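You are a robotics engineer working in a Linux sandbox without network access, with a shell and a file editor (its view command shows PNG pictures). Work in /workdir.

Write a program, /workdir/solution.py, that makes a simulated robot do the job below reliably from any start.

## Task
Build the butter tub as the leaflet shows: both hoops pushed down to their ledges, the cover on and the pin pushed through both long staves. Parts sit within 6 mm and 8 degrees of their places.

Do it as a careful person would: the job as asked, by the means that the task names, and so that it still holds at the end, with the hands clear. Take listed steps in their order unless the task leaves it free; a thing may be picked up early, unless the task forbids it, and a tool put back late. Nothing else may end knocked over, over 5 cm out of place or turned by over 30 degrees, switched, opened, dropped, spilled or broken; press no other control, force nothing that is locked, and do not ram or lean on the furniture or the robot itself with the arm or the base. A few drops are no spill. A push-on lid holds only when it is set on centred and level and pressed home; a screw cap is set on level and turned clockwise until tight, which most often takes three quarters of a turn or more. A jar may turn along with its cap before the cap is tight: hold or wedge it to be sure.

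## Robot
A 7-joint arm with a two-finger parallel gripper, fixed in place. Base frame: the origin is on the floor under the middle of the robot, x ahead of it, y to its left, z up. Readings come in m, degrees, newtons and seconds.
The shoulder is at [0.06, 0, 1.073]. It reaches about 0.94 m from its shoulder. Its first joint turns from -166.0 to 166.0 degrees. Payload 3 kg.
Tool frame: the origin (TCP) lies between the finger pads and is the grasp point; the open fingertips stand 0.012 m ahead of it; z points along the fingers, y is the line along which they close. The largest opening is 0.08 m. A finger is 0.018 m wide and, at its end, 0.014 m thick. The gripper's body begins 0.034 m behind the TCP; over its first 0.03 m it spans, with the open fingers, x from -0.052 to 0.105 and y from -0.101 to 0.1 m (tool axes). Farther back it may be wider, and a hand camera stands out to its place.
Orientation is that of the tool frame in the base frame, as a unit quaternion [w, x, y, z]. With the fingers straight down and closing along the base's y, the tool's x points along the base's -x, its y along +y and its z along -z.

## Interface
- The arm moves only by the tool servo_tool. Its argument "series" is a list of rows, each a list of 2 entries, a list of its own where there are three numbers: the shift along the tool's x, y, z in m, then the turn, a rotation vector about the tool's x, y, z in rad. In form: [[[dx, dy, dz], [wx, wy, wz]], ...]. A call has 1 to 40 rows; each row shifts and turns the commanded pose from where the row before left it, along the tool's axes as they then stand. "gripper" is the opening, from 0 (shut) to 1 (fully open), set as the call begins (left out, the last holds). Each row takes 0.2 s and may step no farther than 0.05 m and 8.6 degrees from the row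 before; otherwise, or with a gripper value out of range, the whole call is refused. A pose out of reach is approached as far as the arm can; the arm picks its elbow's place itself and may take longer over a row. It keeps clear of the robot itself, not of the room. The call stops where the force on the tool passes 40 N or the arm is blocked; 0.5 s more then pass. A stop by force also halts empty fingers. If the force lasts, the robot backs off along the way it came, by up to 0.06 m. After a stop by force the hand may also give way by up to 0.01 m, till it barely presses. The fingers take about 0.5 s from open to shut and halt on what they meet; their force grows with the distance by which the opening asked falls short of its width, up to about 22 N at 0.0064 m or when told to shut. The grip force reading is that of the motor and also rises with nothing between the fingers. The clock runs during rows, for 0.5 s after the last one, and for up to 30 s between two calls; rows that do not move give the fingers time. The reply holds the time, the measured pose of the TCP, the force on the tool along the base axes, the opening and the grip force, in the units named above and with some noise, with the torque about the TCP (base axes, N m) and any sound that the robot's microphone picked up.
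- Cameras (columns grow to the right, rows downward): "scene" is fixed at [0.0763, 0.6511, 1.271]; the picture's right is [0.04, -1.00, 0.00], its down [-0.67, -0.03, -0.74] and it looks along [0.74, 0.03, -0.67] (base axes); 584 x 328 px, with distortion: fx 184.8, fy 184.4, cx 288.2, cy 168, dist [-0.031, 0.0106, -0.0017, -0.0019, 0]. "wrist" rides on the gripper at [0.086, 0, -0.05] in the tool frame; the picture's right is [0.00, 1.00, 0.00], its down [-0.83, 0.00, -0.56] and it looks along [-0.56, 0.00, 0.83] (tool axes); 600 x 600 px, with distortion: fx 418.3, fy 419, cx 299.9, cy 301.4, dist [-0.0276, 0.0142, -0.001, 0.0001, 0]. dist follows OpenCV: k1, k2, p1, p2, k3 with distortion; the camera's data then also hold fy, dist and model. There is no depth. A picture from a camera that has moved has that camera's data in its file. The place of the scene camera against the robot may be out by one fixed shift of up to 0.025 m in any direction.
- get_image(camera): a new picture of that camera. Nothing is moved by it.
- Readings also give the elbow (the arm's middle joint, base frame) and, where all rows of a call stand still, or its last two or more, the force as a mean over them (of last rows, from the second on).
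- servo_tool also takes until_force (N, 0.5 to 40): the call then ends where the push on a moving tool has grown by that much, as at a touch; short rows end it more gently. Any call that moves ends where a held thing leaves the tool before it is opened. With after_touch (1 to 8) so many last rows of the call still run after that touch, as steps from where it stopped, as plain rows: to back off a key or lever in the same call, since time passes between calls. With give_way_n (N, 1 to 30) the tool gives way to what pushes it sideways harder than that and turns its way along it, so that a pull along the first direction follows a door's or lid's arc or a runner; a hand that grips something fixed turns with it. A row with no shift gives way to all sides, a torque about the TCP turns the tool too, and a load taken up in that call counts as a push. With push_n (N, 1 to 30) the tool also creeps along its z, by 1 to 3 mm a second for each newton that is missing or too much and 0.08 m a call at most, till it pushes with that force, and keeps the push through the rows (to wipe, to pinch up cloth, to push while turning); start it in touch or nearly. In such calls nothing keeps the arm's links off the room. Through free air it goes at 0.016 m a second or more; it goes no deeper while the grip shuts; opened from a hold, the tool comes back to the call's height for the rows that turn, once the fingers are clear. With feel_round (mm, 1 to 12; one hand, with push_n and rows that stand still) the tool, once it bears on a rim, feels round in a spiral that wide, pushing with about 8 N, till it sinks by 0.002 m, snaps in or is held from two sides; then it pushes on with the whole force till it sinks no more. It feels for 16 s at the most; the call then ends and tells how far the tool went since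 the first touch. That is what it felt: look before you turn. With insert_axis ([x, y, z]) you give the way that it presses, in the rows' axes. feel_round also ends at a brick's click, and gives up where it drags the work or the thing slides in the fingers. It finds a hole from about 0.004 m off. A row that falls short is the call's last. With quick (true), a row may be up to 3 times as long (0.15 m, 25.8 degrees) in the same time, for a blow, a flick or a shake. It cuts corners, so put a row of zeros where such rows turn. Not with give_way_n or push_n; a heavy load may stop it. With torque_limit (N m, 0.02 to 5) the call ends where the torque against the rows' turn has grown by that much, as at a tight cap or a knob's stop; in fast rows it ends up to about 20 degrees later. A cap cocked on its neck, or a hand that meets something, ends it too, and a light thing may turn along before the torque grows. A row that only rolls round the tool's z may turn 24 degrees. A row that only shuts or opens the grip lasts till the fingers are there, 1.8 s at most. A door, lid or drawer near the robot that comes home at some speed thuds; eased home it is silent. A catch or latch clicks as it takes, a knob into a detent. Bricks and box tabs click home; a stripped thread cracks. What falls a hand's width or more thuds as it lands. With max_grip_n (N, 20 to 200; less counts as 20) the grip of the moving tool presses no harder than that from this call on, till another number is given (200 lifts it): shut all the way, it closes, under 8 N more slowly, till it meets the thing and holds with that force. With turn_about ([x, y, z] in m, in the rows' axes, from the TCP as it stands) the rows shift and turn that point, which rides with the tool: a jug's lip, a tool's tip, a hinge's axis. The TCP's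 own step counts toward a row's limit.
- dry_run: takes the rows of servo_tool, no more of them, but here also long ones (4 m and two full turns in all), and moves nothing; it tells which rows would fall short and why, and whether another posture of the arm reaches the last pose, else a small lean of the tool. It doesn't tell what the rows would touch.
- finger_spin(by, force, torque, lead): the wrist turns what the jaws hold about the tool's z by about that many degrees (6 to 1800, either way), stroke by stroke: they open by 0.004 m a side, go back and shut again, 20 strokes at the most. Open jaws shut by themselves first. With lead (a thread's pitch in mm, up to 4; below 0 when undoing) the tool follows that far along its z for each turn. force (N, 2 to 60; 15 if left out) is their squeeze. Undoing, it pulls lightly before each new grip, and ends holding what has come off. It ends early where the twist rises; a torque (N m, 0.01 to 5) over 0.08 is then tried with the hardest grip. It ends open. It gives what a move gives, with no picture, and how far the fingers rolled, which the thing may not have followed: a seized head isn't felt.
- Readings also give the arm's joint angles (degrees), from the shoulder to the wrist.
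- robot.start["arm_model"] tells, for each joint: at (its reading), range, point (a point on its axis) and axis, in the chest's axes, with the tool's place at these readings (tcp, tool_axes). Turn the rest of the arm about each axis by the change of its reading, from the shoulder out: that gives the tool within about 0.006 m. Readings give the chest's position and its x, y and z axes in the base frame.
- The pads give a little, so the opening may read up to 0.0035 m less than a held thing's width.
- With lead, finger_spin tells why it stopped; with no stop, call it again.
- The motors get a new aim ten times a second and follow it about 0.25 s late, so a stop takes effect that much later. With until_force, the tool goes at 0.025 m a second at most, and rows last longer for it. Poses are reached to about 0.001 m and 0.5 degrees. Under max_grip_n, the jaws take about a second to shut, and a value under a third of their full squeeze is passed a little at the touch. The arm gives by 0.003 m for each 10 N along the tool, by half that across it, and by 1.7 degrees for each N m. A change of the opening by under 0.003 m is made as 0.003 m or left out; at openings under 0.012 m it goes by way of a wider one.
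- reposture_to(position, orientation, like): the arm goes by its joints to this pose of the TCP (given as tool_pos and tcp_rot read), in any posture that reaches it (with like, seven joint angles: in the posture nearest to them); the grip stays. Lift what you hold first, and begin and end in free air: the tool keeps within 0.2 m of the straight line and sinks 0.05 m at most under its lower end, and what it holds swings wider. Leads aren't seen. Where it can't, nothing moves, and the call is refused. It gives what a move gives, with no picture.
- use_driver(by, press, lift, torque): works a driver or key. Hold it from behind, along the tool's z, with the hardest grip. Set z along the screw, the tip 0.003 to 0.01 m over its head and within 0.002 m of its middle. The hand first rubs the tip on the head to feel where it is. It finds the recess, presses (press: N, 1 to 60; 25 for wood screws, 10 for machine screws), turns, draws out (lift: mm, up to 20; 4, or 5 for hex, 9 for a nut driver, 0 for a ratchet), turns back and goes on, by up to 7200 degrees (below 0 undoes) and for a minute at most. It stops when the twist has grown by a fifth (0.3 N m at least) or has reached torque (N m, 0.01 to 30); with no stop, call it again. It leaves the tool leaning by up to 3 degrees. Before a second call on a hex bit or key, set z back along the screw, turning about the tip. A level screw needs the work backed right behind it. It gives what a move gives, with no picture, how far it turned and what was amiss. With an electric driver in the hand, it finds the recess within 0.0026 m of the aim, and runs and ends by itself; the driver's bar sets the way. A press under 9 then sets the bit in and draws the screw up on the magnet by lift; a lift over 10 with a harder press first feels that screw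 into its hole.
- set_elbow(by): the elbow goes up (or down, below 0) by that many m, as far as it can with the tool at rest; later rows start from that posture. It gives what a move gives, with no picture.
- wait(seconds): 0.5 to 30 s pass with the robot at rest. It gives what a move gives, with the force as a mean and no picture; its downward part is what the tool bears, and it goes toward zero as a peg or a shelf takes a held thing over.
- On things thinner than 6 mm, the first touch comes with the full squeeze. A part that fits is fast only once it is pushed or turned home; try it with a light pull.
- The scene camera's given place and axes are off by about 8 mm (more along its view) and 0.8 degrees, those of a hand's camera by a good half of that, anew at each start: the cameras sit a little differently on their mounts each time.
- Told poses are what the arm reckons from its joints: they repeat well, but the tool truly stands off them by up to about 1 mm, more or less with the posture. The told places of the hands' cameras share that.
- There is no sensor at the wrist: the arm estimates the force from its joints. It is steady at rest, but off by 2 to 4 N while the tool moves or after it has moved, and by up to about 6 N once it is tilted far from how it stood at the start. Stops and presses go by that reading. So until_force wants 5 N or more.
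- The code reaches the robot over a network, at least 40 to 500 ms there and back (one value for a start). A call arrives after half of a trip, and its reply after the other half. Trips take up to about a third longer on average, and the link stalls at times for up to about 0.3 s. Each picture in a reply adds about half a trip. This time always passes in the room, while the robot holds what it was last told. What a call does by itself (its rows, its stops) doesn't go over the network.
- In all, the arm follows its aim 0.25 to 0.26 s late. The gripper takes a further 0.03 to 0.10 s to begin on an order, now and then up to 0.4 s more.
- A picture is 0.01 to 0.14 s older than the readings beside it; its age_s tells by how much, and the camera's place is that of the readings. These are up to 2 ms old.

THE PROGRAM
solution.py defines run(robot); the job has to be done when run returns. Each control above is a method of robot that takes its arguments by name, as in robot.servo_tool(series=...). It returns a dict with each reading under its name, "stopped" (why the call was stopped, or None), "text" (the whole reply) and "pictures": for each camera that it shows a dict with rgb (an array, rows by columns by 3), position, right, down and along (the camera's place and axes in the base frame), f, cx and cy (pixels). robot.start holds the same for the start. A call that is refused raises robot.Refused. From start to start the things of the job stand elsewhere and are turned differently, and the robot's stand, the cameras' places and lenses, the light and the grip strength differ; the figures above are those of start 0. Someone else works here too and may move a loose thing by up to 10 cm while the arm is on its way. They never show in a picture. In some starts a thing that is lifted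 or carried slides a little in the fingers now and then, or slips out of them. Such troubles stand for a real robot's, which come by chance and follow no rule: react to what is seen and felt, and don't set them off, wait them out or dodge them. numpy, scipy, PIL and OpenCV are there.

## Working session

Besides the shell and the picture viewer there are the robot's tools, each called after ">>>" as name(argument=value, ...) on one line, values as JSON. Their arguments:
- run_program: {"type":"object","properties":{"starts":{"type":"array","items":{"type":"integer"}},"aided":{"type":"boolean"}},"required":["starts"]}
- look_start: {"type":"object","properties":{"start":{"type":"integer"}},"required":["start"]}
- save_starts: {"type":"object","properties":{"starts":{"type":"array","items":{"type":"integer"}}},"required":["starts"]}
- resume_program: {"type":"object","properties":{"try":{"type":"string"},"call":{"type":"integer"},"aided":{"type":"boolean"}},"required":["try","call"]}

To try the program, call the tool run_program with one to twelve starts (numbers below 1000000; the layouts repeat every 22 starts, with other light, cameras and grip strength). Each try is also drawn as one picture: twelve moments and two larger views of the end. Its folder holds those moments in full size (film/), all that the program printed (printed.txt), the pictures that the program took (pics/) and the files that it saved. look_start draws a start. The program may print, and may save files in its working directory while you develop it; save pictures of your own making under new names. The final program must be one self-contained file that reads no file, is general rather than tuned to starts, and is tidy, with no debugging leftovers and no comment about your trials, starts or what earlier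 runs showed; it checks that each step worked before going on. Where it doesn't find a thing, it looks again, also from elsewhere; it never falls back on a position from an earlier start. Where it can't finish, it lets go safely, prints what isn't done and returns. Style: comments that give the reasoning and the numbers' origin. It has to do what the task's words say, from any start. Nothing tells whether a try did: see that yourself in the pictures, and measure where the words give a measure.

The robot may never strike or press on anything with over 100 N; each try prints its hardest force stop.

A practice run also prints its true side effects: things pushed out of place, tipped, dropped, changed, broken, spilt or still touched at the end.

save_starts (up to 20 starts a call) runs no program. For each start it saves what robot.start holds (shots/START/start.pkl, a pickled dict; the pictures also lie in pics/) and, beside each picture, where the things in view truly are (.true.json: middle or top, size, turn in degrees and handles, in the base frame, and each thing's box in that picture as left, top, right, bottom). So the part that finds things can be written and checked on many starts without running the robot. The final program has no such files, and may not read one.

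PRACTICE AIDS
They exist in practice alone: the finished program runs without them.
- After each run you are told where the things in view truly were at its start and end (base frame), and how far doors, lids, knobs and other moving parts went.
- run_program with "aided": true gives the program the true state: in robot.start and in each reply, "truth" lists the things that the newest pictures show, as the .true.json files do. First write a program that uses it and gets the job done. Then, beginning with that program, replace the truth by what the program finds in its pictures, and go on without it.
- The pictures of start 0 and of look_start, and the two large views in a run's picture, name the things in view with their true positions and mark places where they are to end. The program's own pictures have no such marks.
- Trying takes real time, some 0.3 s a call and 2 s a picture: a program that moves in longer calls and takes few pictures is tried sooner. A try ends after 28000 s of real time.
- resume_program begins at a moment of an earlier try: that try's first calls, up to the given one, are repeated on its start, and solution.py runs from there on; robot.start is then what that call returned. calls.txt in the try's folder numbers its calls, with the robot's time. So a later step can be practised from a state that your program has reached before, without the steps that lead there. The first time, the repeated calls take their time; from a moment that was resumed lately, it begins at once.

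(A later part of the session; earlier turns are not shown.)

```bash
cd /workdir/dev; cat src/80_grasps.py src/84_plans.py
```

```text
# ------------------------------------------------------------------ grasps, and plans to move a part

PLAY = 4.5 * MM         # room between each finger and the part as the hand comes in
RELEASE = 2.5 * MM      # the same as it lets go
FINGER_ROOM, BODY_ROOM, LINK_ROOM = 1.2 * MM, 2.5 * MM, 12 * MM
STAND_OFF = 0.055
GROOVE_FLOOR, GROOVE_RADIUS = 5 * MM, 56 * MM


class Grasps:
    """Ways to hold a shape: tool poses in its frame, widths between the fingers, and what speaks against each.

    Grasps of one family differ only in depth. A shallow one is made with the fingertips on the table.
    """

    def __init__(self, T, width, cost, family, shallow):
        self.T, self.width, self.cost, self.family, self.shallow = T, width, cost, family, shallow

    def __len__(self):
        return len(self.T)

    def __getitem__(self, which):
        return Grasps(*(column[which] for column in vars(self).values()))

    def hands(self, play):
        """The hand's boxes in the tool frame for each grasp."""
        spread = np.concatenate([fingers(2.0) - fingers(0.0), 0 * HAND])
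        return hand_boxes(0.0) + spread * (opening_for(self.width, play) / 2)[:, None, None, None]


def opening_for(width, play):
    # The jaws reach openings under 12 mm only by way of a wider one.
    return np.maximum(width + 2 * play, 12.5 * MM)


def grasps_from(shape, table):
    """Grasps from rows of (TCP in mm, way in, closing line, width in mm, cost, family, shallow).

    The camera may be on either side; it should see the part's length, so that a slip can be measured.
    """
    tcp, way, closing, width, cost, family, shallow = (np.array(column * 2) for column in zip(*table))
    side = np.repeat([1, -1], len(table))
    T = pose(axes(way, side[:, None] * np.cross(closing, way)), tcp * MM)
    if shape in STAVES or shape is PIN:
        spine = apply(inv(T @ CAMERA), np.linspace(0, 2 * shape.middle[2], 16)[:, None] * UP)
        u = np.clip(spine[..., :2] / np.maximum(spine[..., 2:], 1e-3), -0.68, 0.68)
        cost = cost + 1.5 * np.exp(-norm(np.ptp(u, axis=1), axis=1) / 0.2)
    grasps = Grasps(T, width * MM, cost, 2 * family + (side > 0), shallow)
    return grasps[gaps(placed(T, HAND), shape.boxes, 0.004).min(1) > 2.5 * MM]


def edge_grasps(shape, roll):
    """The pads close on the stave's outer corners, their line turned by roll about its length.

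    They have to reach past those corners, since the bevels squeeze out of the grip.
    """
    top = shape.height / MM
    spots = [(22, 10.9, 42.1), (40, 10.9, 42.1), (67, 8, 40.2), (76, 8, 40.2), (85, 8, 40.2)]
    spots += [(z, 5.2, 38.4) for z in np.arange(108, top - 8, 14)]
    table = []
    for family, ((z, x, width), angle, side) in enumerate(product(spots, (0, 20, 35, 44, 52, 60, 70, 80, 90, 102, 115), (1, -1))):
        sin, cos = np.sin(angle * DEG), np.cos(angle * DEG)
        way = rot(2, roll) @ (side * sin, 0, -cos)
        deepest = 12 * sin + 9 * abs(cos)
        # One pad bites more than the middle and one less. Rolled by about 18 degrees,
        # the one on the inner face's side of the corner may lie flat on its bevel.
        lever = 20 * abs(np.sin(roll))
        spare = min(lever, (x - 2) * (side > 0 and abs(roll) > 11.5 * DEG) - lever)
        for least in [b for b in (1, 2, 3, 4.5, 6.5, 9) if b < deepest + spare - 1 and angle > 30] + [deepest + spare]:
            if least > 0.9:
                tcp = np.array([x, 0, z]) - (deepest + spare - least) / max(sin, 0.1) * way
                cost = 0.3 + 0.8 * np.exp(-least / 2.5) + 0.025 * min(abs(roll) / DEG, 10) + 0.005 * abs(z - 0.5 * top)
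                table.append((tcp, way, rot(2, roll)[:, 1], width * np.cos(roll), cost, family, least < 6))
    return table


def face_grasps(shape):
    """The outer pad has to cover the crown of the stave's arc, so it may be 7.5 mm off the middle at most.

    The deeper the stave is in the fingers, the farther it can slide before it falls.
    """
    top = shape.height / MM
    spots = [(top - 4, 8), (top - 8, 8), (top - 14, 8), (top - 29, 8 if top > 150 else 11), (76, 11), (32, 14)]
    spots += [(125, 8)] * (top > 150)
    table = []
    for (z, width), angle, y in product(spots, (0, 6, 12, 20, 35, 50, 65, 78, 90, 110), (-7.5, -4, 0, 4, 7.5)):
        for side in (1, -1) if angle else (1,):
            way = np.array([0, side * np.sin(angle * DEG), -np.cos(angle * DEG)])
            cost = 0.004 * y * y + 0.005 * angle + 0.003 * max(0, top - 30 - z) + np.exp((z - top) / 12)
            table.append(((width / 2, y, z), way, (1, 0, 0), width, cost, 1000 + len(table), False))
    return table


def hoop_grasps(shape):
    """The wall is pinched by its upper part, so that the rest can go over the staves."""
    table = []
    for family, lean in enumerate(np.array([0, -15, 15, -30, 30, -45, 45]) * DEG):
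        way = rot(0, lean) @ -UP
        tip = np.array([shape.radius / MM, 0, 9 + 9 * abs(np.sin(lean))])
        table.append((tip - 12 * way, way, (1, 0, 0), 5.1, 0.02 * abs(lean) / DEG, family, False))
    return table


def cover_grasps():
    table = []
    for x, lean in product((0, -12, 12, -24, 24), np.array([0, -15, 15, -30, 30, -45, 45]) * DEG):
        way = rot(1, lean) @ -UP
        tip = np.array([x, 0, 19.5 + 9 * abs(np.sin(lean))])
        table.append((tip - 12 * way, way, (0, 1, 0), 16, 0.01 * abs(x) + 0.015 * abs(lean) / DEG, len(table), False))
    return table


def pin_grasps():
    """By the head, to push it home, best with the hand leaning so that the camera looks ahead; by the shaft, to lay it elsewhere."""
    table = []
    for family, ((z, width), angle) in enumerate(product(((160, 19.8), (125, 10), (90, 10), (55, 10)), (45, 52, 60, 75, 90, 110, 130))):
        sin, cos = np.sin(angle * DEG), np.cos(angle * DEG)
        way = np.array([sin, 0, -cos])
        for bite in (3, 5, 8, 11):
            tcp = z * UP - (12 * sin + 9 * abs(cos) - bite) / sin * way
            table.append((tcp, way, (0, 1, 0), width, 0.9 * np.exp(-bite / 3) + 0.008 * abs(angle - 50), family, bite < 7))
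    return table


@lru_cache(maxsize=None)
def grasps_of(shape, rolls=()):
    if shape in STAVES:
        table = edge_grasps(shape, 0.0) + face_grasps(shape)
        for k, roll in enumerate(rolls, 1):
            table += [(*row[:5], row[5] + 2000 * k, row[6]) for row in edge_grasps(shape, roll * DEG)]
        return grasps_from(shape, table)
    return grasps_from(shape, cover_grasps() if shape is COVER else pin_grasps() if shape is PIN else hoop_grasps(shape))


def grasps_for(part):
    """A lying stave also gets grasps with a more level closing line, so that both fingers can get low.

    Far out, the hand may have to lean across the stave to reach it at all.
    """
    x, y, z = part.T[2, :3]
    if part.shape not in STAVES or abs(z) > 0.9 or abs(y) > abs(x):
        return grasps_of(part.shape)
    level = int(round(np.clip(np.arctan(y / x) / DEG, -20, 20)))
    rolls = {roll for roll in (level, level - np.sign(level) * 4, level - np.sign(level) * 8)
             if roll * level > 0 and (roll == level or abs(roll) > 3)}
    if out_from_shoulder(part.middle) > 0.76:
        rolls |= {-10, -5, 5, 10}
    return grasps_of(part.shape, tuple(sorted(rolls)))


def alike(shape, T):
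    """The poses in which the part looks the same."""
    if shape in STAVES:
        return [T]
    if shape is PIN:        # its x points down, or nearly
        T = pose(axes(T[:3, 2], (1e-3, 0, -1)), T[:3, 3])
        return [T @ pose(rot(2, angle * DEG)) for angle in (0, -25, 25, -50, 50)]
    count = 2 if shape is COVER else 24
    return [T @ pose(rot(2, 2 * np.pi * k / count)) for k in range(count)]


def hand_room(tools, hands, obstacles):
    """For each tool pose, how much more room than they need the fingers and the rest of the hand have."""
    boxes = hands @ np.swapaxes(tools[:, None, :3, :3], -1, -2)
    boxes[..., 3, :] += tools[:, None, :3, 3]
    boxes[..., 4, :] = hands[..., 4, :]
    room = gaps(boxes, obstacles, 0.016)
    return np.minimum(room[:, :6].min(1) - FINGER_ROOM, (room[:, 6:].min(1) - BODY_ROOM) / 3)


class Hold:
    """The hand on a part at one pose: the way by which it comes or goes empty, and the way that it goes laden."""

    def __init__(self, T, grasps, k, way, laden, cost, squeeze):
        self.T, self.index, self.way, self.laden, self.cost = T, k, way, laden, cost
        self.link_room = LINK_ROOM - 2 * squeeze
        self.grasp, self.width, self.shallow = grasps.T[k], grasps.width[k], grasps.shallow[k]
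        self.place = self.q_empty = self.q_laden = None

    def check(self, obstacles):
        """Find a posture from which the arm can go both ways, and add its cost."""
        tool = self.T @ self.grasp
        for q in few_postures(tool):
            ways = []
            for offsets in ([self.way], self.laden):
                stops = [tool] + [shifted(tool, offset) for offset in offsets]
                ways.append(follow(q, np.concatenate([between(a, b, 0.025, 1) for a, b in zip(stops, stops[1:])])))
            if any(way is None for way in ways):
                continue
            if gaps(link_boxes(np.concatenate([[q]] + ways)), obstacles).min() > self.link_room:
                self.q_empty, self.q_laden = ways[0][-1], ways[1][-1]
                self.cost += posture_cost(q)
                return
        self.cost = np.inf


def holds(T, grasps, play, laden, obstacles, squeeze=0.0):
    """The grasps of a part at T that leave the hand room, also on its way; laden lists offsets, the nearest first.

    Once a part is in the hand there is no choice of grasp, and the hand may squeeze by more closely.
    """
    tools, hands = T @ grasps.T, grown(grasps.hands(play), -squeeze)
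    live = np.flatnonzero((tools[:, 2, 2] < 0.1) & in_reach(tools))
    room = np.full(len(tools), -1.0)
    room[live] = hand_room(tools[live], hands[live], obstacles)
    live = np.flatnonzero(room > 0)
    live = live[np.lexsort((grasps.cost[live], grasps.family[live]))]
    live = live[np.unique(grasps.family[live], return_index=True)[1]]
    for start, end in zip([np.zeros(3)] + laden, laden):
        for share in (0.4, 1):
            live = live[hand_room(shifted(tools[live], start + share * (end - start)), hands[live], obstacles) > 0]
    found = []
    back = -tools[:, :3, 2]
    rising = unit(UP - tools[:, 2:3, 1] * tools[:, :3, 1])
    for way in (back, unit(back + rising), rising):
        along = room[live]
        for distance in (0.008, 0.02, 0.035, STAND_OFF):
            along = np.minimum(along, hand_room(shifted(tools[live], distance * way[live]), hands[live], obstacles))
        found += [Hold(T, grasps, k, STAND_OFF * way[k], laden, 0.9 * np.exp(-r / (1.3 * MM)), squeeze)
                  for k, r in zip(live, along) if r > 0]
        live = live[along <= 0]
    return found


def way_out(part, others):
    """A straight way by which the part comes free of the others, as near to straight up as can be, or None."""
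    if part.shape is PIN and clash(part, [p for p in others if p.shape is LONG]):
        return 0.16 * part.T[:3, 2]
    fixed = solid(others)
    ways = [UP] + [rot(2, a * DEG) @ rot(1, e * DEG) @ UP for e in (20, 45, 70) for a in range(0, 360, 45)]
    if abs(part.T[2, 2]) > 0.9:
        ways.insert(0, part.T[:3, 2] * np.sign(part.T[2, 2]))
    least = min(gaps(placed(part.T, part.shape.core), fixed).min(), 0) - 0.5 * MM
    for way in ways:
        steps = np.arange(3, 61, 3)[:, None] * MM * way
        if gaps(placed(shifted(part.T, steps), part.shape.core), fixed).min() > least:
            return 0.06 * way
    return None


@dataclass(eq=False)
class Place:
    """Where a part may go, and how it gets there."""

    frame: Part                 # the tub or the board
    local: np.ndarray           # the part's pose in that frame
    offsets: list               # the offsets in that frame by which it comes, the last first
    cost: float = 0.0
    name: object = None
    slack: float = 4 * MM       # how far short of its place the part may be let go
    beyond: float = 4 * MM      # how far past its place it may go in search of a touch
    force: float = 6.0          # the push at which it ends; the arm cannot feel less
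    watched: bool = False       # whether the hand stops to look at each of the offsets
    squeeze: float = 0.0        # by how much the hand's margins are cut
    lying: bool = False         # whether the part may as well be let go a little higher

    @property
    def T(self):
        return self.frame.T @ self.local

    @property
    def entry(self):
        return [self.frame.T[:3, :3] @ offset for offset in self.offsets]


def drops(shape, grasps, places, obstacles, squeeze=0.0):
    """The holds in which the hand can bring a part to one of the places and let go."""
    found = []
    for place in places:
        for T in alike(shape, shifted(place.T, place.lying * squeeze * UP)):
            for hold in holds(T, grasps, RELEASE, place.entry, obstacles, max(squeeze, place.squeeze)):
                hold.place = place
                hold.cost += place.cost
                found.append(hold)
    return found


def cheapest(sides, obstacles):
    """One hold from each list, all with the same grasp, of least cost; postures are sought only for hopeful ones."""
    def hope(hold):
        return hold.cost + 0.1 * (hold.q_empty is None)

    groups = {}
    for k, side in enumerate(sides):
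        for hold in sorted(side, key=hope):
            groups.setdefault(hold.index, [[] for _ in sides])[k].append(hold)
    groups = [group for group in groups.values() if all(group)]
    for _ in range(500 * bool(groups)):
        group = min(groups, key=lambda g: sum(hope(side[0]) for side in g))
        if any(side[0].cost == np.inf for side in group):
            break
        fresh = [side for side in group if side[0].q_empty is None]
        if not fresh:
            return [side[0] for side in group]
        fresh[0][0].check(obstacles)
        fresh[0].sort(key=hope)
    done = [[min(side, key=lambda h: np.inf if h.q_empty is None else h.cost) for side in group] for group in groups]
    done = [pair for pair in done if all(hold.q_empty is not None for hold in pair)]
    return min(done, key=total_cost, default=None)


def total_cost(plan):
    return sum(hold.cost for hold in plan) if plan else np.inf


def picks(part, others, obstacles):
    """The holds in which the hand can take the part and lift it free, and the grasps that they index."""
    lift = way_out(part, others)
    grasps = grasps_for(part)
    found = [] if lift is None else [hold for T in alike(part.shape, part.T)
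                                     for hold in holds(T, grasps, PLAY, [lift], obstacles)]
    used, indices = np.unique([hold.index for hold in found], return_inverse=True)
    grasps = grasps[used.astype(int)]
    grasps.family = np.arange(len(grasps))
    for hold, index in zip(found, indices):
        hold.index = index
        hold.cost += grasps.cost[index]
        # A grasp like one that has failed is put back; after two failures it is left out.
        likeness = sum(np.exp(-np.dot(apart(part.T @ failed, hold.T @ hold.grasp), (1 / 0.02, 1 / (40 * DEG))))
                       for failed in part.failed)
        hold.cost += 1.5 * likeness if likeness < 1.6 else np.inf
    return [hold for hold in found if hold.cost < np.inf], grasps
# ------------------------------------------------------------------ choosing the next move


class Move:
    """A part to be carried by a plan (the holds to take it and to set it down), or to be slid by a run of motions."""

    def __init__(self, part, plan=None, motions=None, end=None, sinks=False):
        self.part, self.plan, self.motions, self.sinks = part, plan, motions, sinks
        self.end = plan[-1].T if plan else end


@contextmanager
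def supposing(part, T):
    actual, part.T = part.T, T
    try:
        yield
    finally:
        part.T = actual


def carry(scene, part, places, then=None, extra=NO_BOXES):
    """The best move of the part to one of the places after which then() holds. With places None, any way to take it."""
    obstacles = np.concatenate([scene.obstacles(part), extra])
    starts, grasps = picks(part, scene.parts(part), obstacles)
    if not starts or places is None:
        plan = cheapest([starts], obstacles)
        return plan and Move(part, plan)
    ends = drops(part.shape, grasps, places() if callable(places) else places, obstacles)
    for _ in range(5):
        plan = cheapest([starts, ends], obstacles)
        if not plan:
            break
        with supposing(part, plan[1].T):
            good = then is None or then()
        laden = np.concatenate([hand_boxes(plan[0].width), placed(inv(plan[0].grasp), part.shape.boxes)])
        if good and route(plan[0].q_laden, plan[1].q_laden, laden, obstacles) is not None:
            return Move(part, plan)
        ends = [hold for hold in ends if not close_to(hold.T, plan[1].T, 0.02, 20 * DEG)]
    return None


def slide(scene, part, then):
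    """The shortest slide of a lying part after which then() holds."""
    if part.shape in HOOPS or (part.shape is not COVER and abs(part.T[2, 2]) > 0.5):
        return None
    refused = list(part.slides)
    for motions, end, sinks in slides(scene, part):
        if len(refused) > 60:
            break
        if not any(close_to(end, T, 0.015, 14 * DEG) for T in refused):
            with supposing(part, end):
                good = then()
            if good and finger_path(scene, part, motions):
                return Move(part, motions=motions, end=end, sinks=sinks)
            refused.append(end)
    return None


def stations(scene, part):
    """Where a part can wait: a stave in a slot, the others on the board."""
    return slot_places(scene, part) if part.shape in STAVES else lying_places(scene, part)


def first(moves):
    return next(filter(None, moves), None)


def uppermost(parts):
    return sorted(parts, key=lambda p: 0.02 * len(p.failed) - p.middle[2])


def moves_toward(scene, parts, goals):
    """Ever longer ways to bring one of the parts to a goal; the first move of each, or None."""
    def ready(part):
        return carry(scene, part, goals)

    def nearly_ready(part):
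        return carry(scene, part, lambda: goals + stations(scene, part))

    for part in parts:
        yield ready(part)
    for part in parts:
        yield carry(scene, part, lambda: stations(scene, part), lambda: ready(part))
    for part in (p for p in parts if p.shape in STAVES and not nearly_ready(p)):
        yield carry(scene, part, lambda: lying_places(scene, part), lambda: nearly_ready(part))


def set_aside(scene, part, avoid, then=None):
    """A move that takes a part well away from a point."""
    def away(places):
        for place in places:
            place.cost += 2 * np.exp(-norm((place.T[:3, 3] - avoid)[:2]) / 0.12)
        return [place for place in places if norm((apply(place.T, part.shape.middle) - part.middle)[:2]) > 0.03]

    return ((part.shape in STAVES and carry(scene, part, lambda: away(slot_places(scene, part)), then))
            or carry(scene, part, lambda: away(lying_places(scene, part, [avoid])), then))


def neighbours(scene, part, reach=0.14):
    """The loose parts round a part, the nearest first; those that were moved before come later."""
    near = [(gaps(part.boxes, other.boxes, reach).min(), other) for other in scene.loose if other is not part]
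    return [other for gap, other in sorted(near, key=lambda n: n[0] + 0.04 * n[1].shoves)
            if gap < reach and other.shoves < 3]


def moves_to_free(scene, parts):
    """Moves that let the hand get at one of the parts: by sliding it, or by taking its neighbours away."""
    def shove(other, part, then=None):
        move = set_aside(scene, other, part.middle, then)
        other.shoves += bool(move)
        return move

    shut_in = [part for part in parts if not carry(scene, part, None)] or parts
    for part in shut_in:
        for other in neighbours(scene, part)[:4]:
            with supposing(other, shifted(other.T, UP)):
                helps = carry(scene, part, None)
            if helps:
                yield shove(other, part, lambda: carry(scene, part, None))
    for part in shut_in:
        for other in neighbours(scene, part, 2 * MM):
            if other.middle[2] > part.middle[2]:
                yield shove(other, part)
        yield slide(scene, part, lambda: carry(scene, part, None))
    for part in shut_in:
        for other in neighbours(scene, part):
            yield shove(other, part)
    for part in shut_in:
        for other in neighbours(scene, part, 0.05):
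            yield slide(scene, other, lambda: carry(scene, other, None))


def next_move(scene, shape, goals):
    """The next move toward one of the goals, or None. Where the hand has no room there, it is made, or the margins are cut."""
    def has_room(*without):
        obstacles = scene.obstacles(*without)
        return cheapest([drops(shape, grasps_of(shape), goals, obstacles)], obstacles)

    parts = uppermost(p for p in scene.loose if p.shape is shape)
    move = first(moves_toward(scene, parts, goals))
    if not move and not has_room():
        if has_room(*scene.loose):
            return first(set_aside(scene, other, scene.tub.middle, has_room) for other in neighbours(scene, scene.tub, 0.2))
        for goal in goals:
            goal.squeeze = 2.5 * MM
        move = first(moves_toward(scene, parts, goals))
    return move or first(moves_to_free(scene, parts))


def clearing_move(scene):
    """Before the staves go in: a move for a part that they would touch, or would shut in."""
    tub = finished_tub(scene)
    for part in uppermost(p for p in scene.loose if p.shoves < 2):
        gap = gaps(part.boxes, tub, 0.15).min()
        if gap < 0.025 or (gap < 0.15 and not carry(scene, part, None, extra=tub)):
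            move = set_aside(scene, part, scene.tub.middle, lambda: carry(scene, part, None, extra=tub))
            if not move and gap < 0.05:
                move = slide(scene, part, lambda: gaps(part.boxes, tub).min() > 0.025 and carry(scene, part, None, extra=tub))
            if move:
                part.shoves += 1
                return move
    return None
```

```bash
cd /workdir/dev; cat src/60_motion.py; cat build.py ex/full.py ex/res.py log.sh v.py lib.py ed.py; ls ex; ls /workdir/runs | tail -20
```

```text
# ------------------------------------------------------------------ moving the arm


class Trouble(Exception):
    """A step did not go as planned; the caller looks again and tries anew."""


class Arm:
    """The robot's controls in terms of true poses in the base frame."""

    def __init__(self, robot):
        self.robot = robot
        self.calibration = Calibration()
        self.aim = self.error = np.eye(4)
        self.note(robot.start)

    def note(self, reply):
        w, x, y, z = reply["tcp_rot"]
        self.q = np.array(reply["joint angles"]) * DEG
        commanded, self.error = inv(self.error) @ self.aim, self.calibration.arm_error(self.q)
        self.aim = self.error @ commanded
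        self.T = self.error @ pose(Rotation.from_quat([x, y, z, w]).as_matrix(), reply["tool_pos"])
        self.opening = reply["finger_gap"]
        self.force = np.array(reply.get("mean force", reply["force"]))
        self.stopped = reply["stopped"]
        # Rows count from the commanded pose, which the tool follows to within 1 mm and 0.5 degrees.
        if self.stopped or not close_to(self.aim, self.T, 1.6 * MM, 0.8 * DEG):
            self.aim = self.T

    def call(self, control, aim, **arguments):
        try:
            reply = getattr(self.robot, control)(**arguments)
        except self.robot.Refused as refusal:
            raise Trouble(f"{control} was refused: {refusal}") from refusal
        self.aim = aim
        self.note(reply)

    def servo(self, *goals, step=0.04, turn=8 * DEG, rest=0, **options):
        """Straight ways from goal to goal, in rows of 0.2 s, and so many rows at rest after them."""
        way = [self.aim]
        for goal in goals:
            way += list(between(way[-1], goal, step, turn))
        way = np.array(way + way[-1:] * rest)
        moves = inv(way[:-1]) @ way[1:]
        rows = np.stack([moves[:, :3, 3], to_rotvec(moves[:, :3, :3])], 1).round(7).tolist()
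        for first in range(0, len(rows), 40):
            self.call("servo_tool", way[min(first + 40, len(rows))], series=rows[first:first + 40], **options)
            if self.stopped:
                break

    def grip(self, opening, **options):
        self.servo(rest=1, gripper=float(np.clip(opening / FULL_OPENING, 0, 1)), **options)

    def swing(self, q):
        """Go by the joints; False if the arm stops or picks a posture of its own.

        Pieces of 80 degrees at most keep the tool on the way that was checked; refused ones are halved.
        """
        longest = 80 * DEG
        while True:
            pieces = np.ceil(np.abs((q - self.q) * [1, 1, 1, 1, 1, 1, 0.5]).max() / longest + 1e-9)
            via = self.q + (q - self.q) / pieces
            T = tool_pose(via)
            x, y, z, w = Rotation.from_matrix(T[:3, :3]).as_quat().tolist()
            try:
                self.call("reposture_to", self.error @ T, position=T[:3, 3].tolist(), orientation=[w, x, y, z],
                          like=(via / DEG).tolist())
            except Trouble:
                if longest < 15 * DEG:
                    raise
                longest /= 2
                continue
            as_asked = not self.stopped and np.abs(self.q - via).max() < 0.5 * longest
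            if pieces == 1 or not as_asked:
                return as_asked

    def feel(self, *goals, force=7, step=0.005):
        """Go gently till a touch; gives how far short of the last goal the tool has stopped."""
        self.servo(*goals, step=step, until_force=force)
        return apart(self.T, goals[-1])[0]

    def picture(self, with_fingers=False):
        # A picture may be 0.14 s older than its readings, so the hand has to be at rest.
        self.servo(rest=1)
        return View(self.robot.get_image(camera="wrist")["pictures"]["wrist"], self.calibration, self.q,
                    None if with_fingers else self.opening)


def room_on_way(q, tool, obstacles, far=0.03):
    """The least gap of the tool's boxes and the wrist's links over a run of postures."""
    boxes = np.concatenate([placed(tool_pose(q), tool), link_boxes(q)], -3)
    return gaps(boxes, obstacles, far).min() if clears_pole(q).all() else -far


def joint_line(a, b):
    n = int(np.ceil(np.abs(b - a).max() / (4 * DEG))) + 2
    return np.linspace(a, b, n)


def straight_way(q, goal, tool, obstacles, margin):
    """The postures of a straight servo move if it keeps the margin, or half the gap at its ends; else None."""
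    way = follow(q, between(tool_pose(q), goal, 0.02, 8 * DEG))
    if way is None:
        return None
    ends = room_on_way(np.array([q, way[-1]]), tool, obstacles, 0.04)
    return way if room_on_way(way, tool, obstacles) >= min(margin, ends / 2, ends - 0.5 * MM) else None


def ways_up(q, tool, obstacles):
    """Postures that a straight move up from q reaches, lowest first; far out it also draws the hand in."""
    T = tool_pose(q)
    inward = unit((SHOULDER - T[:3, 3]) * [1, 1, 0])
    found = [q]
    for rise in (0.05, 0.1, 0.16, 0.22, 0.3):
        for pull in (0, 0.35, 0.8, -0.4):
            way = straight_way(q, shifted(T, rise * (UP + pull * inward)), tool, obstacles, 0.01)
            if way is not None and room_on_way(way[-1], tool, obstacles) > 0.01:
                found.append(way[-1])
                break
    return found


def route(start, goal, tool, obstacles, leeway=8 * DEG):
    """A clear way between two postures: [] for a straight move, else the postures between which to swing.

    A straight move will do if it leaves elbow and wrist within the leeway of the goal's.
    """
    way = straight_way(start, tool_pose(goal), tool, obstacles, 0.02)
    if way is not None and np.abs(way[-1] - goal)[3:].max() < leeway:
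        return []
    ups, downs = ways_up(start, tool, obstacles), ways_up(goal, tool, obstacles)
    pairs = [(ups[i], downs[j]) for i, j in sorted(product(range(len(ups)), range(len(downs))), key=sum)]
    # The way may also lead through postures with the hand high and drawn in: over its start, midway, over its goal.
    over = [np.array([heading(chain(q)[3] - SHOULDER), -10 * DEG, 0, 95 * DEG, 0, 85 * DEG, q[6]]) for q in (start, goal)]
    routes = [[up, *vias, down] for vias in ([], [np.mean(over, 0)], over[:1], over[1:], over)
              for up, down in (pairs[::-1] if vias else pairs)]

    @lru_cache(maxsize=None)
    def leg_room(a, b):
        return room_on_way(joint_line(np.array(a), np.array(b)), tool, obstacles, 0.05)

    def room(stops):
        return min(leg_room(tuple(a), tuple(b)) for a, b in zip(stops, stops[1:]))

    stops = next((stops for stops in routes if room(stops) > 0.035), None) or max(routes, key=room)
    return stops if room(stops) > 0.015 else None


def travel(arm, q, goal, tool, obstacles):
    """Bring the tool to the goal pose in about the posture q. If the arm goes its own way, the rest is planned anew."""
    for leeway in (8 * DEG, 45 * DEG, np.pi, None):
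        stops = leeway and route(arm.q, q, tool, obstacles, leeway)
        if stops is None:
            raise Trouble("no clear way for the arm")
        if stops and np.abs(stops[0] - arm.q).max() > 1e-6:
            arm.servo(tool_pose(stops[0]))
        if all(not arm.stopped and arm.swing(stop) for stop in stops[1:]) or arm.stopped:
            break
    if not arm.stopped and not close_to(arm.T, goal, 1.5 * MM, 1 * DEG):
        arm.servo(goal)
    if arm.stopped or apart(arm.T, goal)[0] > 6 * MM:
        raise Trouble(f"the arm did not get there: {arm.stopped}")


def viewpoints(arm, eye, target, tool, obstacles, rolls=None):
    """Postures that put the camera at the eye, looking at the target, the nearest first."""
    look = unit(target - eye)
    base = axes(look, np.cross(eye - SHOULDER, UP))
    found = []
    for roll in np.arange(-180, 180, 20) * DEG if rolls is None else rolls:
        T = pose(base @ rot(2, roll), eye) @ inv(CAMERA)
        q = postures(T)
        if len(q):
            cost = posture_cost(q) + 0.5 * np.abs((q - arm.q) * [1, 1, 1, 1, 1, 1, 0.6]).max(1)
            found.append((cost.min(), q[cost.argmin()], T))
    found.sort(key=lambda f: f[0])
    return (f for f in found if room_on_way(f[1], tool, obstacles) > 0.02)


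def look(arm, eye, target, obstacles, rolls=None):
    """Take a picture from about this eye: nearer the robot or higher where it has to be. None if there is no way."""
    tool = hand_boxes(arm.opening)
    inward = unit((SHOULDER - eye) * [1, 1, 0])
    for pull, rise in ((0, 0), (0, 0.04), (0.05, 0), (0.05, 0.06), (0.1, 0), (0.1, 0.1), (0.16, 0.03), (0.24, 0.03)):
        for _, (_, q, T) in zip(range(2), viewpoints(arm, eye + pull * inward + rise * UP, target, tool, obstacles, rolls)):
            try:
                travel(arm, q, T, tool, obstacles)
            except Trouble:
                continue
            return arm.picture()
    return None


import glob,sys
src=''.join(open(f).read().rstrip()+'\n\n\n' for f in sorted(glob.glob('/workdir/dev/src/*.py')))
if len(sys.argv)>1:
    ex=open(sys.argv[1]).read()
    if len(sys.argv)>2: ex=ex.replace('RUN',sys.argv[2]).replace('CALL',sys.argv[3])
    src+=open('/workdir/dev/devkit.py').read()+'\n\n'+ex
compile(src,'solution','exec')
open('/workdir/solution.py','w').write(src.rstrip()+'\n')
_run = run
_print = print
_notes = []
def print(*a, **k):
    with open('trace.txt', 'a') as f: _print(*a, **k, file=f)
    s = ' '.join(map(str, a))
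    if any(w in s for w in ('Trouble', 'BUG', 'ENTER', 'STOP', 'BOARD', 'Not done', 'is built')): _notes.append(s.strip()[:100])
def run(robot):
    robot = Counted(robot); trace(robot)
    _run(robot)
    _print('\n'.join(_notes[-14:]))
def run(robot):
    robot = Counted(robot, CALL); trace(robot)
    job = restore('/workdir/runs/RUN/cp_CALL.pkl', robot); scene = job.scene
    scene.views = []; job.arm.aim = np.eye(4); job.arm.note(robot.start)
    n = [0]; rec = Job.recover
    def limited(j):
        n[0] += 1; rec(j)
        if n[0] > int(os.environ.get('STEPS', 9)): raise KeyboardInterrupt
    Job.recover = limited
    try: job.build()
    except KeyboardInterrupt: pass
    job.hand.withdraw()
    print([w for w, _ in job.steps_left()])
    print([(x['name'], x['centre'], x['tilt']) for x in robot.last.get('truth', []) if 'stave' not in x['name']])
#!/bin/bash
# log.sh RUN [pattern]
f=/workdir/runs/$1/trace.txt; [ -f $f ] || f=/workdir/runs/$1/printed.txt
grep -v '^checkpoint' $f | sed 's/stopped in row.*changed.*/touch/' | cut -c1-${W:-140} | grep -E "${2:-.}"
from lib import *
run=sys.argv[1]; m=picmap(run)
ims=[]
for c in sys.argv[2:]:
    im=cv2.imread(f'/workdir/runs/{run}/pics/{m[int(c)]:03d}_wrist.png'); cv2.putText(im,c,(5,25),0,0.8,(0,0,255),2); ims.append(im)
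mont(ims,3,'/workdir/pics/a.png',1,0.75 if len(ims)>2 else 1)
import glob,json,os,sys,time,pickle
os.environ.setdefault('OMP_NUM_THREADS','1'); os.environ.setdefault('OPENBLAS_NUM_THREADS','1')
for _f in sorted(glob.glob('/workdir/dev/src/*.py')):
    exec(compile(open(_f).read(),_f,'exec'))
from mont import mont
np.set_printoptions(precision=4,suppress=True,linewidth=170)
SCANS=['007_start0','007_start7']+['008_start%d'%s for s in (111,112,113,114,115,119,120,121,123,128)]
def load(run,mount=None,opening=0.08,only=None):
    mount=mount or Calibration(); out=[]; qs={}
    if os.path.exists(f'/workdir/runs/{run}/q.txt'):
        m=picmap(run); qs={m[c]:(np.array(q)*DEG,g) for c,q,g in map(json.loads,open(f'/workdir/runs/{run}/q.txt')) if c in m}
    for f in sorted(glob.glob(f'/workdir/runs/{run}/pics/*_wrist.png'),key=lambda f:int(f.split('/')[-1].split('_')[0])):
        name=int(f.split('/')[-1].split('_')[0])
        if only is not None and name not in only: continue
        p=json.load(open(f[:-4]+'.json')); p['rgb']=cv2.imread(f)[...,::-1].copy()
        if name in qs: q,g=qs[name]
        else:
            q=postures(pose(Rotation.from_matrix(np.column_stack([p[k] for k in ("right","down","along")])).as_matrix(),p['position'])@inv(CAMERA)); q=q[0] if len(q) else np.zeros(7); g=opening
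        v=View(p,mount,q,opening and g); v.name=name; out.append(v)
    return out
def views(run,cal,a,b):
    m=picmap(run); return load(run,cal,only=[m[c] for c in m if a<=c<=b])
def truth(run): return json.load(open(f'/workdir/runs/{run}/truth.json'))
COLS=[(0,255,255),(255,255,0),(255,0,255),(0,255,0),(0,0,255),(255,128,0),(0,128,255),(255,255,255),(128,255,128),(255,128,128)]
def draw(view,parts,scale=1,centre=None,half=None,lines=(),cover=True,labels=False):
    if centre is None: o=np.zeros(2); size=view.size
    else: o=view.pixels(np.asarray(centre,float))-half; size=np.array([2*half,2*half])
    M=np.array([[scale,0,-o[0]*scale],[0,scale,-o[1]*scale]],float)
    im=cv2.warpAffine(view.rgb[...,::-1].copy(),M,tuple(int(x) for x in size*scale),flags=cv2.INTER_CUBIC)
    def seg(a,b,c):
        a,b=[np.clip((view.pixels(x)-o)*scale*16,-1e6,1e6).astype(int) for x in (a,b)]
        for p,q in zip(a,b): cv2.line(im,tuple(p.tolist()),tuple(q.tolist()),c,1,cv2.LINE_AA,4)
    for k,p in enumerate(parts):
        i=seen(p,view,boxes_of([q for q in parts if q is not p and q.shape not in (BOARD,BOTTOM)]) if cover else NO_BOXES); s=p.shape
        d=s.along[i]*s.length[i,None]*0.3
        seg(apply(p.T,s.points[i]-d),apply(p.T,s.points[i]+d),COLS[k%10])
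        if labels:
            u=(view.pixels(p.middle)-o)*scale
            if np.abs(u).max()<1e4: cv2.putText(im,str(k),(int(u[0]),int(u[1])),0,0.5,COLS[k%10],2)
    if len(lines): seg(lines[:,0],lines[:,1],(0,0,255))
    return im
def scan(r):
    off,tubT,bT,k=pickle.load(open(f'/workdir/runs/{r}/cal.pkl','rb')); m=Calibration(); m.mount=off
    return load(r,m)[k:],Part(BOTTOM,tubT),Part(BOARD,bT)
def tcentre(p): return apply(p.T,(0.007,0,p.shape.height/2))
def compare(staves,T,verbose=True):
    T=[x for x in T if x['name'].endswith('stave')]; used=set(); out=[]
    for k,p in enumerate(staves):
        d=[norm(tcentre(p)-x['centre']) for x in T]; j=int(np.argmin(d)); x=T[j]
        tilt=np.degrees(np.arccos(p.T[2,2])); yaw=heading(p.T[:3,0])/DEG
        ok=d[j]<0.004 and x['name']==p.shape.name and abs(tilt-x['tilt'])<2.5
        if ok: used.add(j)
        out.append(f"{k}:{'ok' if ok else 'BAD'} {p.shape.name[0]} s{p.score:.2f} l{getattr(p,'lead',0):.2f} d{d[j]*1e3:.1f} t{tilt:.0f}/{x['tilt']}"+(f" g{p.gain:.0f} b{p.face[0]:.2f} c{p.face[1][0]:.0f},{p.face[1][1]/p.face[1][0]:.2f},{p.face[1][2]/p.face[1][0]:.2f}" if hasattr(p,'face') else ''))
    if verbose: print('  ',' | '.join(out if verbose==2 else [o for o,p in zip(out,staves) if 'BAD' in o or p.score<0.62]))
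    miss=[x for j,x in enumerate(T) if j not in used]
    print('   missed',[(x['name'][0],x['centre'],x['tilt']) for x in miss])
SH={s.name:s for s in (SHORT,LONG,LIGHT_HOOP,DARK_HOOP,COVER,PIN,BOTTOM,BOARD)}
def ref(r): return [Part(SH[n],T) for n,T in pickle.load(open(f'/workdir/runs/{r}/ref.pkl','rb'))]
def residuals(items,key):
    """items: (part, view, cover). key(point mm, along)->group; prints the shift of each group in the part's frame"""
    G={}
    for p,v,cov in items:
        f=matches(p,v,cov,3)
        if not f: continue
        i,P,n,off,cl,_=f; g=pull(v,P,n)@p.T[:3,:3]
        for k,gg,o,c in zip(i,g,off,cl):
            kk=key(p.shape.points[k]*1e3,p.shape.along[k])
            if kk is not None: G.setdefault(kk,[]).append(np.r_[gg,o,c])
    for k in sorted(G):
        A=np.array(G[k]); st,H=robust_step(A[:,:3]*1e-3,A[:,3],A[:,4],np.ones(3)*1,0.7)
        print(k,len(A),'clear %.2f'%A[:,4].mean(),st.round(2),'res %.2f'%np.median(np.abs(A[:,:3]*1e-3@st-A[:,3])[A[:,4]>0.5]) if (A[:,4]>0.5).any() else '')
def planim(b,lines=(),boxes=NO_BOXES,title='',k=430):
    im=np.full((int(.85*k),int(1.4*k),3),255,np.uint8); Bi=inv(b.T)
    px=lambda P:(np.c_[(P[:,0]+.7)*k,(0.55-P[:,1])*k]).astype(np.int32)
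    col=lambda z:tuple(int(c) for c in cv2.applyColorMap(np.uint8([[np.clip(z/0.27*255+15,0,255)]]),cv2.COLORMAP_JET)[0,0])
    for tips in sorted(corners(boxes),key=lambda t:t[:,2].max()):
        X=apply(Bi,tips); cv2.polylines(im,[cv2.convexHull(px(X))],True,col(X[:,2].max()),1)
    for l in lines:
        X=apply(Bi,l); u=px(X); cv2.line(im,tuple(u[0].tolist()),tuple(u[1].tolist()),col(X[:,2].mean()),1,cv2.LINE_AA)
    u=px(apply(Bi,SHOULDER[None]))[0]; cv2.circle(im,tuple(u.tolist()),int(.79*k),(200,200,200))
    cv2.putText(im,title,(5,15),0,0.5,(0,0,0)); cv2.rectangle(im,(0,0),(im.shape[1]-1,im.shape[0]-1),(0,0,0)); return im
exec(compile(open('/workdir/dev/devkit.py').read(),'devkit','exec'))
def cp(run,n):
    return restore(f'/workdir/runs/{run}/cp_{n}.pkl',None)
def picmap(run):
    calls=[int(l.split()[0]) for l in open(f'/workdir/runs/{run}/calls.txt') if 'get_image' in l]
    names=sorted(int(f.split('/')[-1].split('_')[0]) for f in glob.glob(f'/workdir/runs/{run}/pics/*_wrist.png'))
    names=[n for n in names if n>0]
    return dict(zip(calls[::-1],names[::-1]))
def pic(run,n,mount,opening=0.008):
    return load(run,mount,opening,only=[picmap(run)[n]])[0]
def edit(path, *pairs):
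    s=open('/workdir/dev/'+path).read()
    for old,new in pairs:
        if isinstance(old,tuple):
            i=s.index(old[0]); j=s.index(old[1],i) if old[1] else len(s); s=s[:i]+new+s[j:]
        else:
            assert old in s,(path,old); s=s.replace(old,new)
    open('/workdir/dev/'+path,'w').write(s)
e1.py
e2.py
e3.py
e4.py
e5.py
e6.py
e7.py
full.py
holes.py
res.py
rp.py
029_start1
029_start2
029_start3
030_start1
031_start1
032_start1
033_start0
033_start1
033_start2
034_start0
034_start4
034_start5
034_start6
035_start0
035_start10
035_start11
035_start7
035_start8
035_start9
036_start7
```

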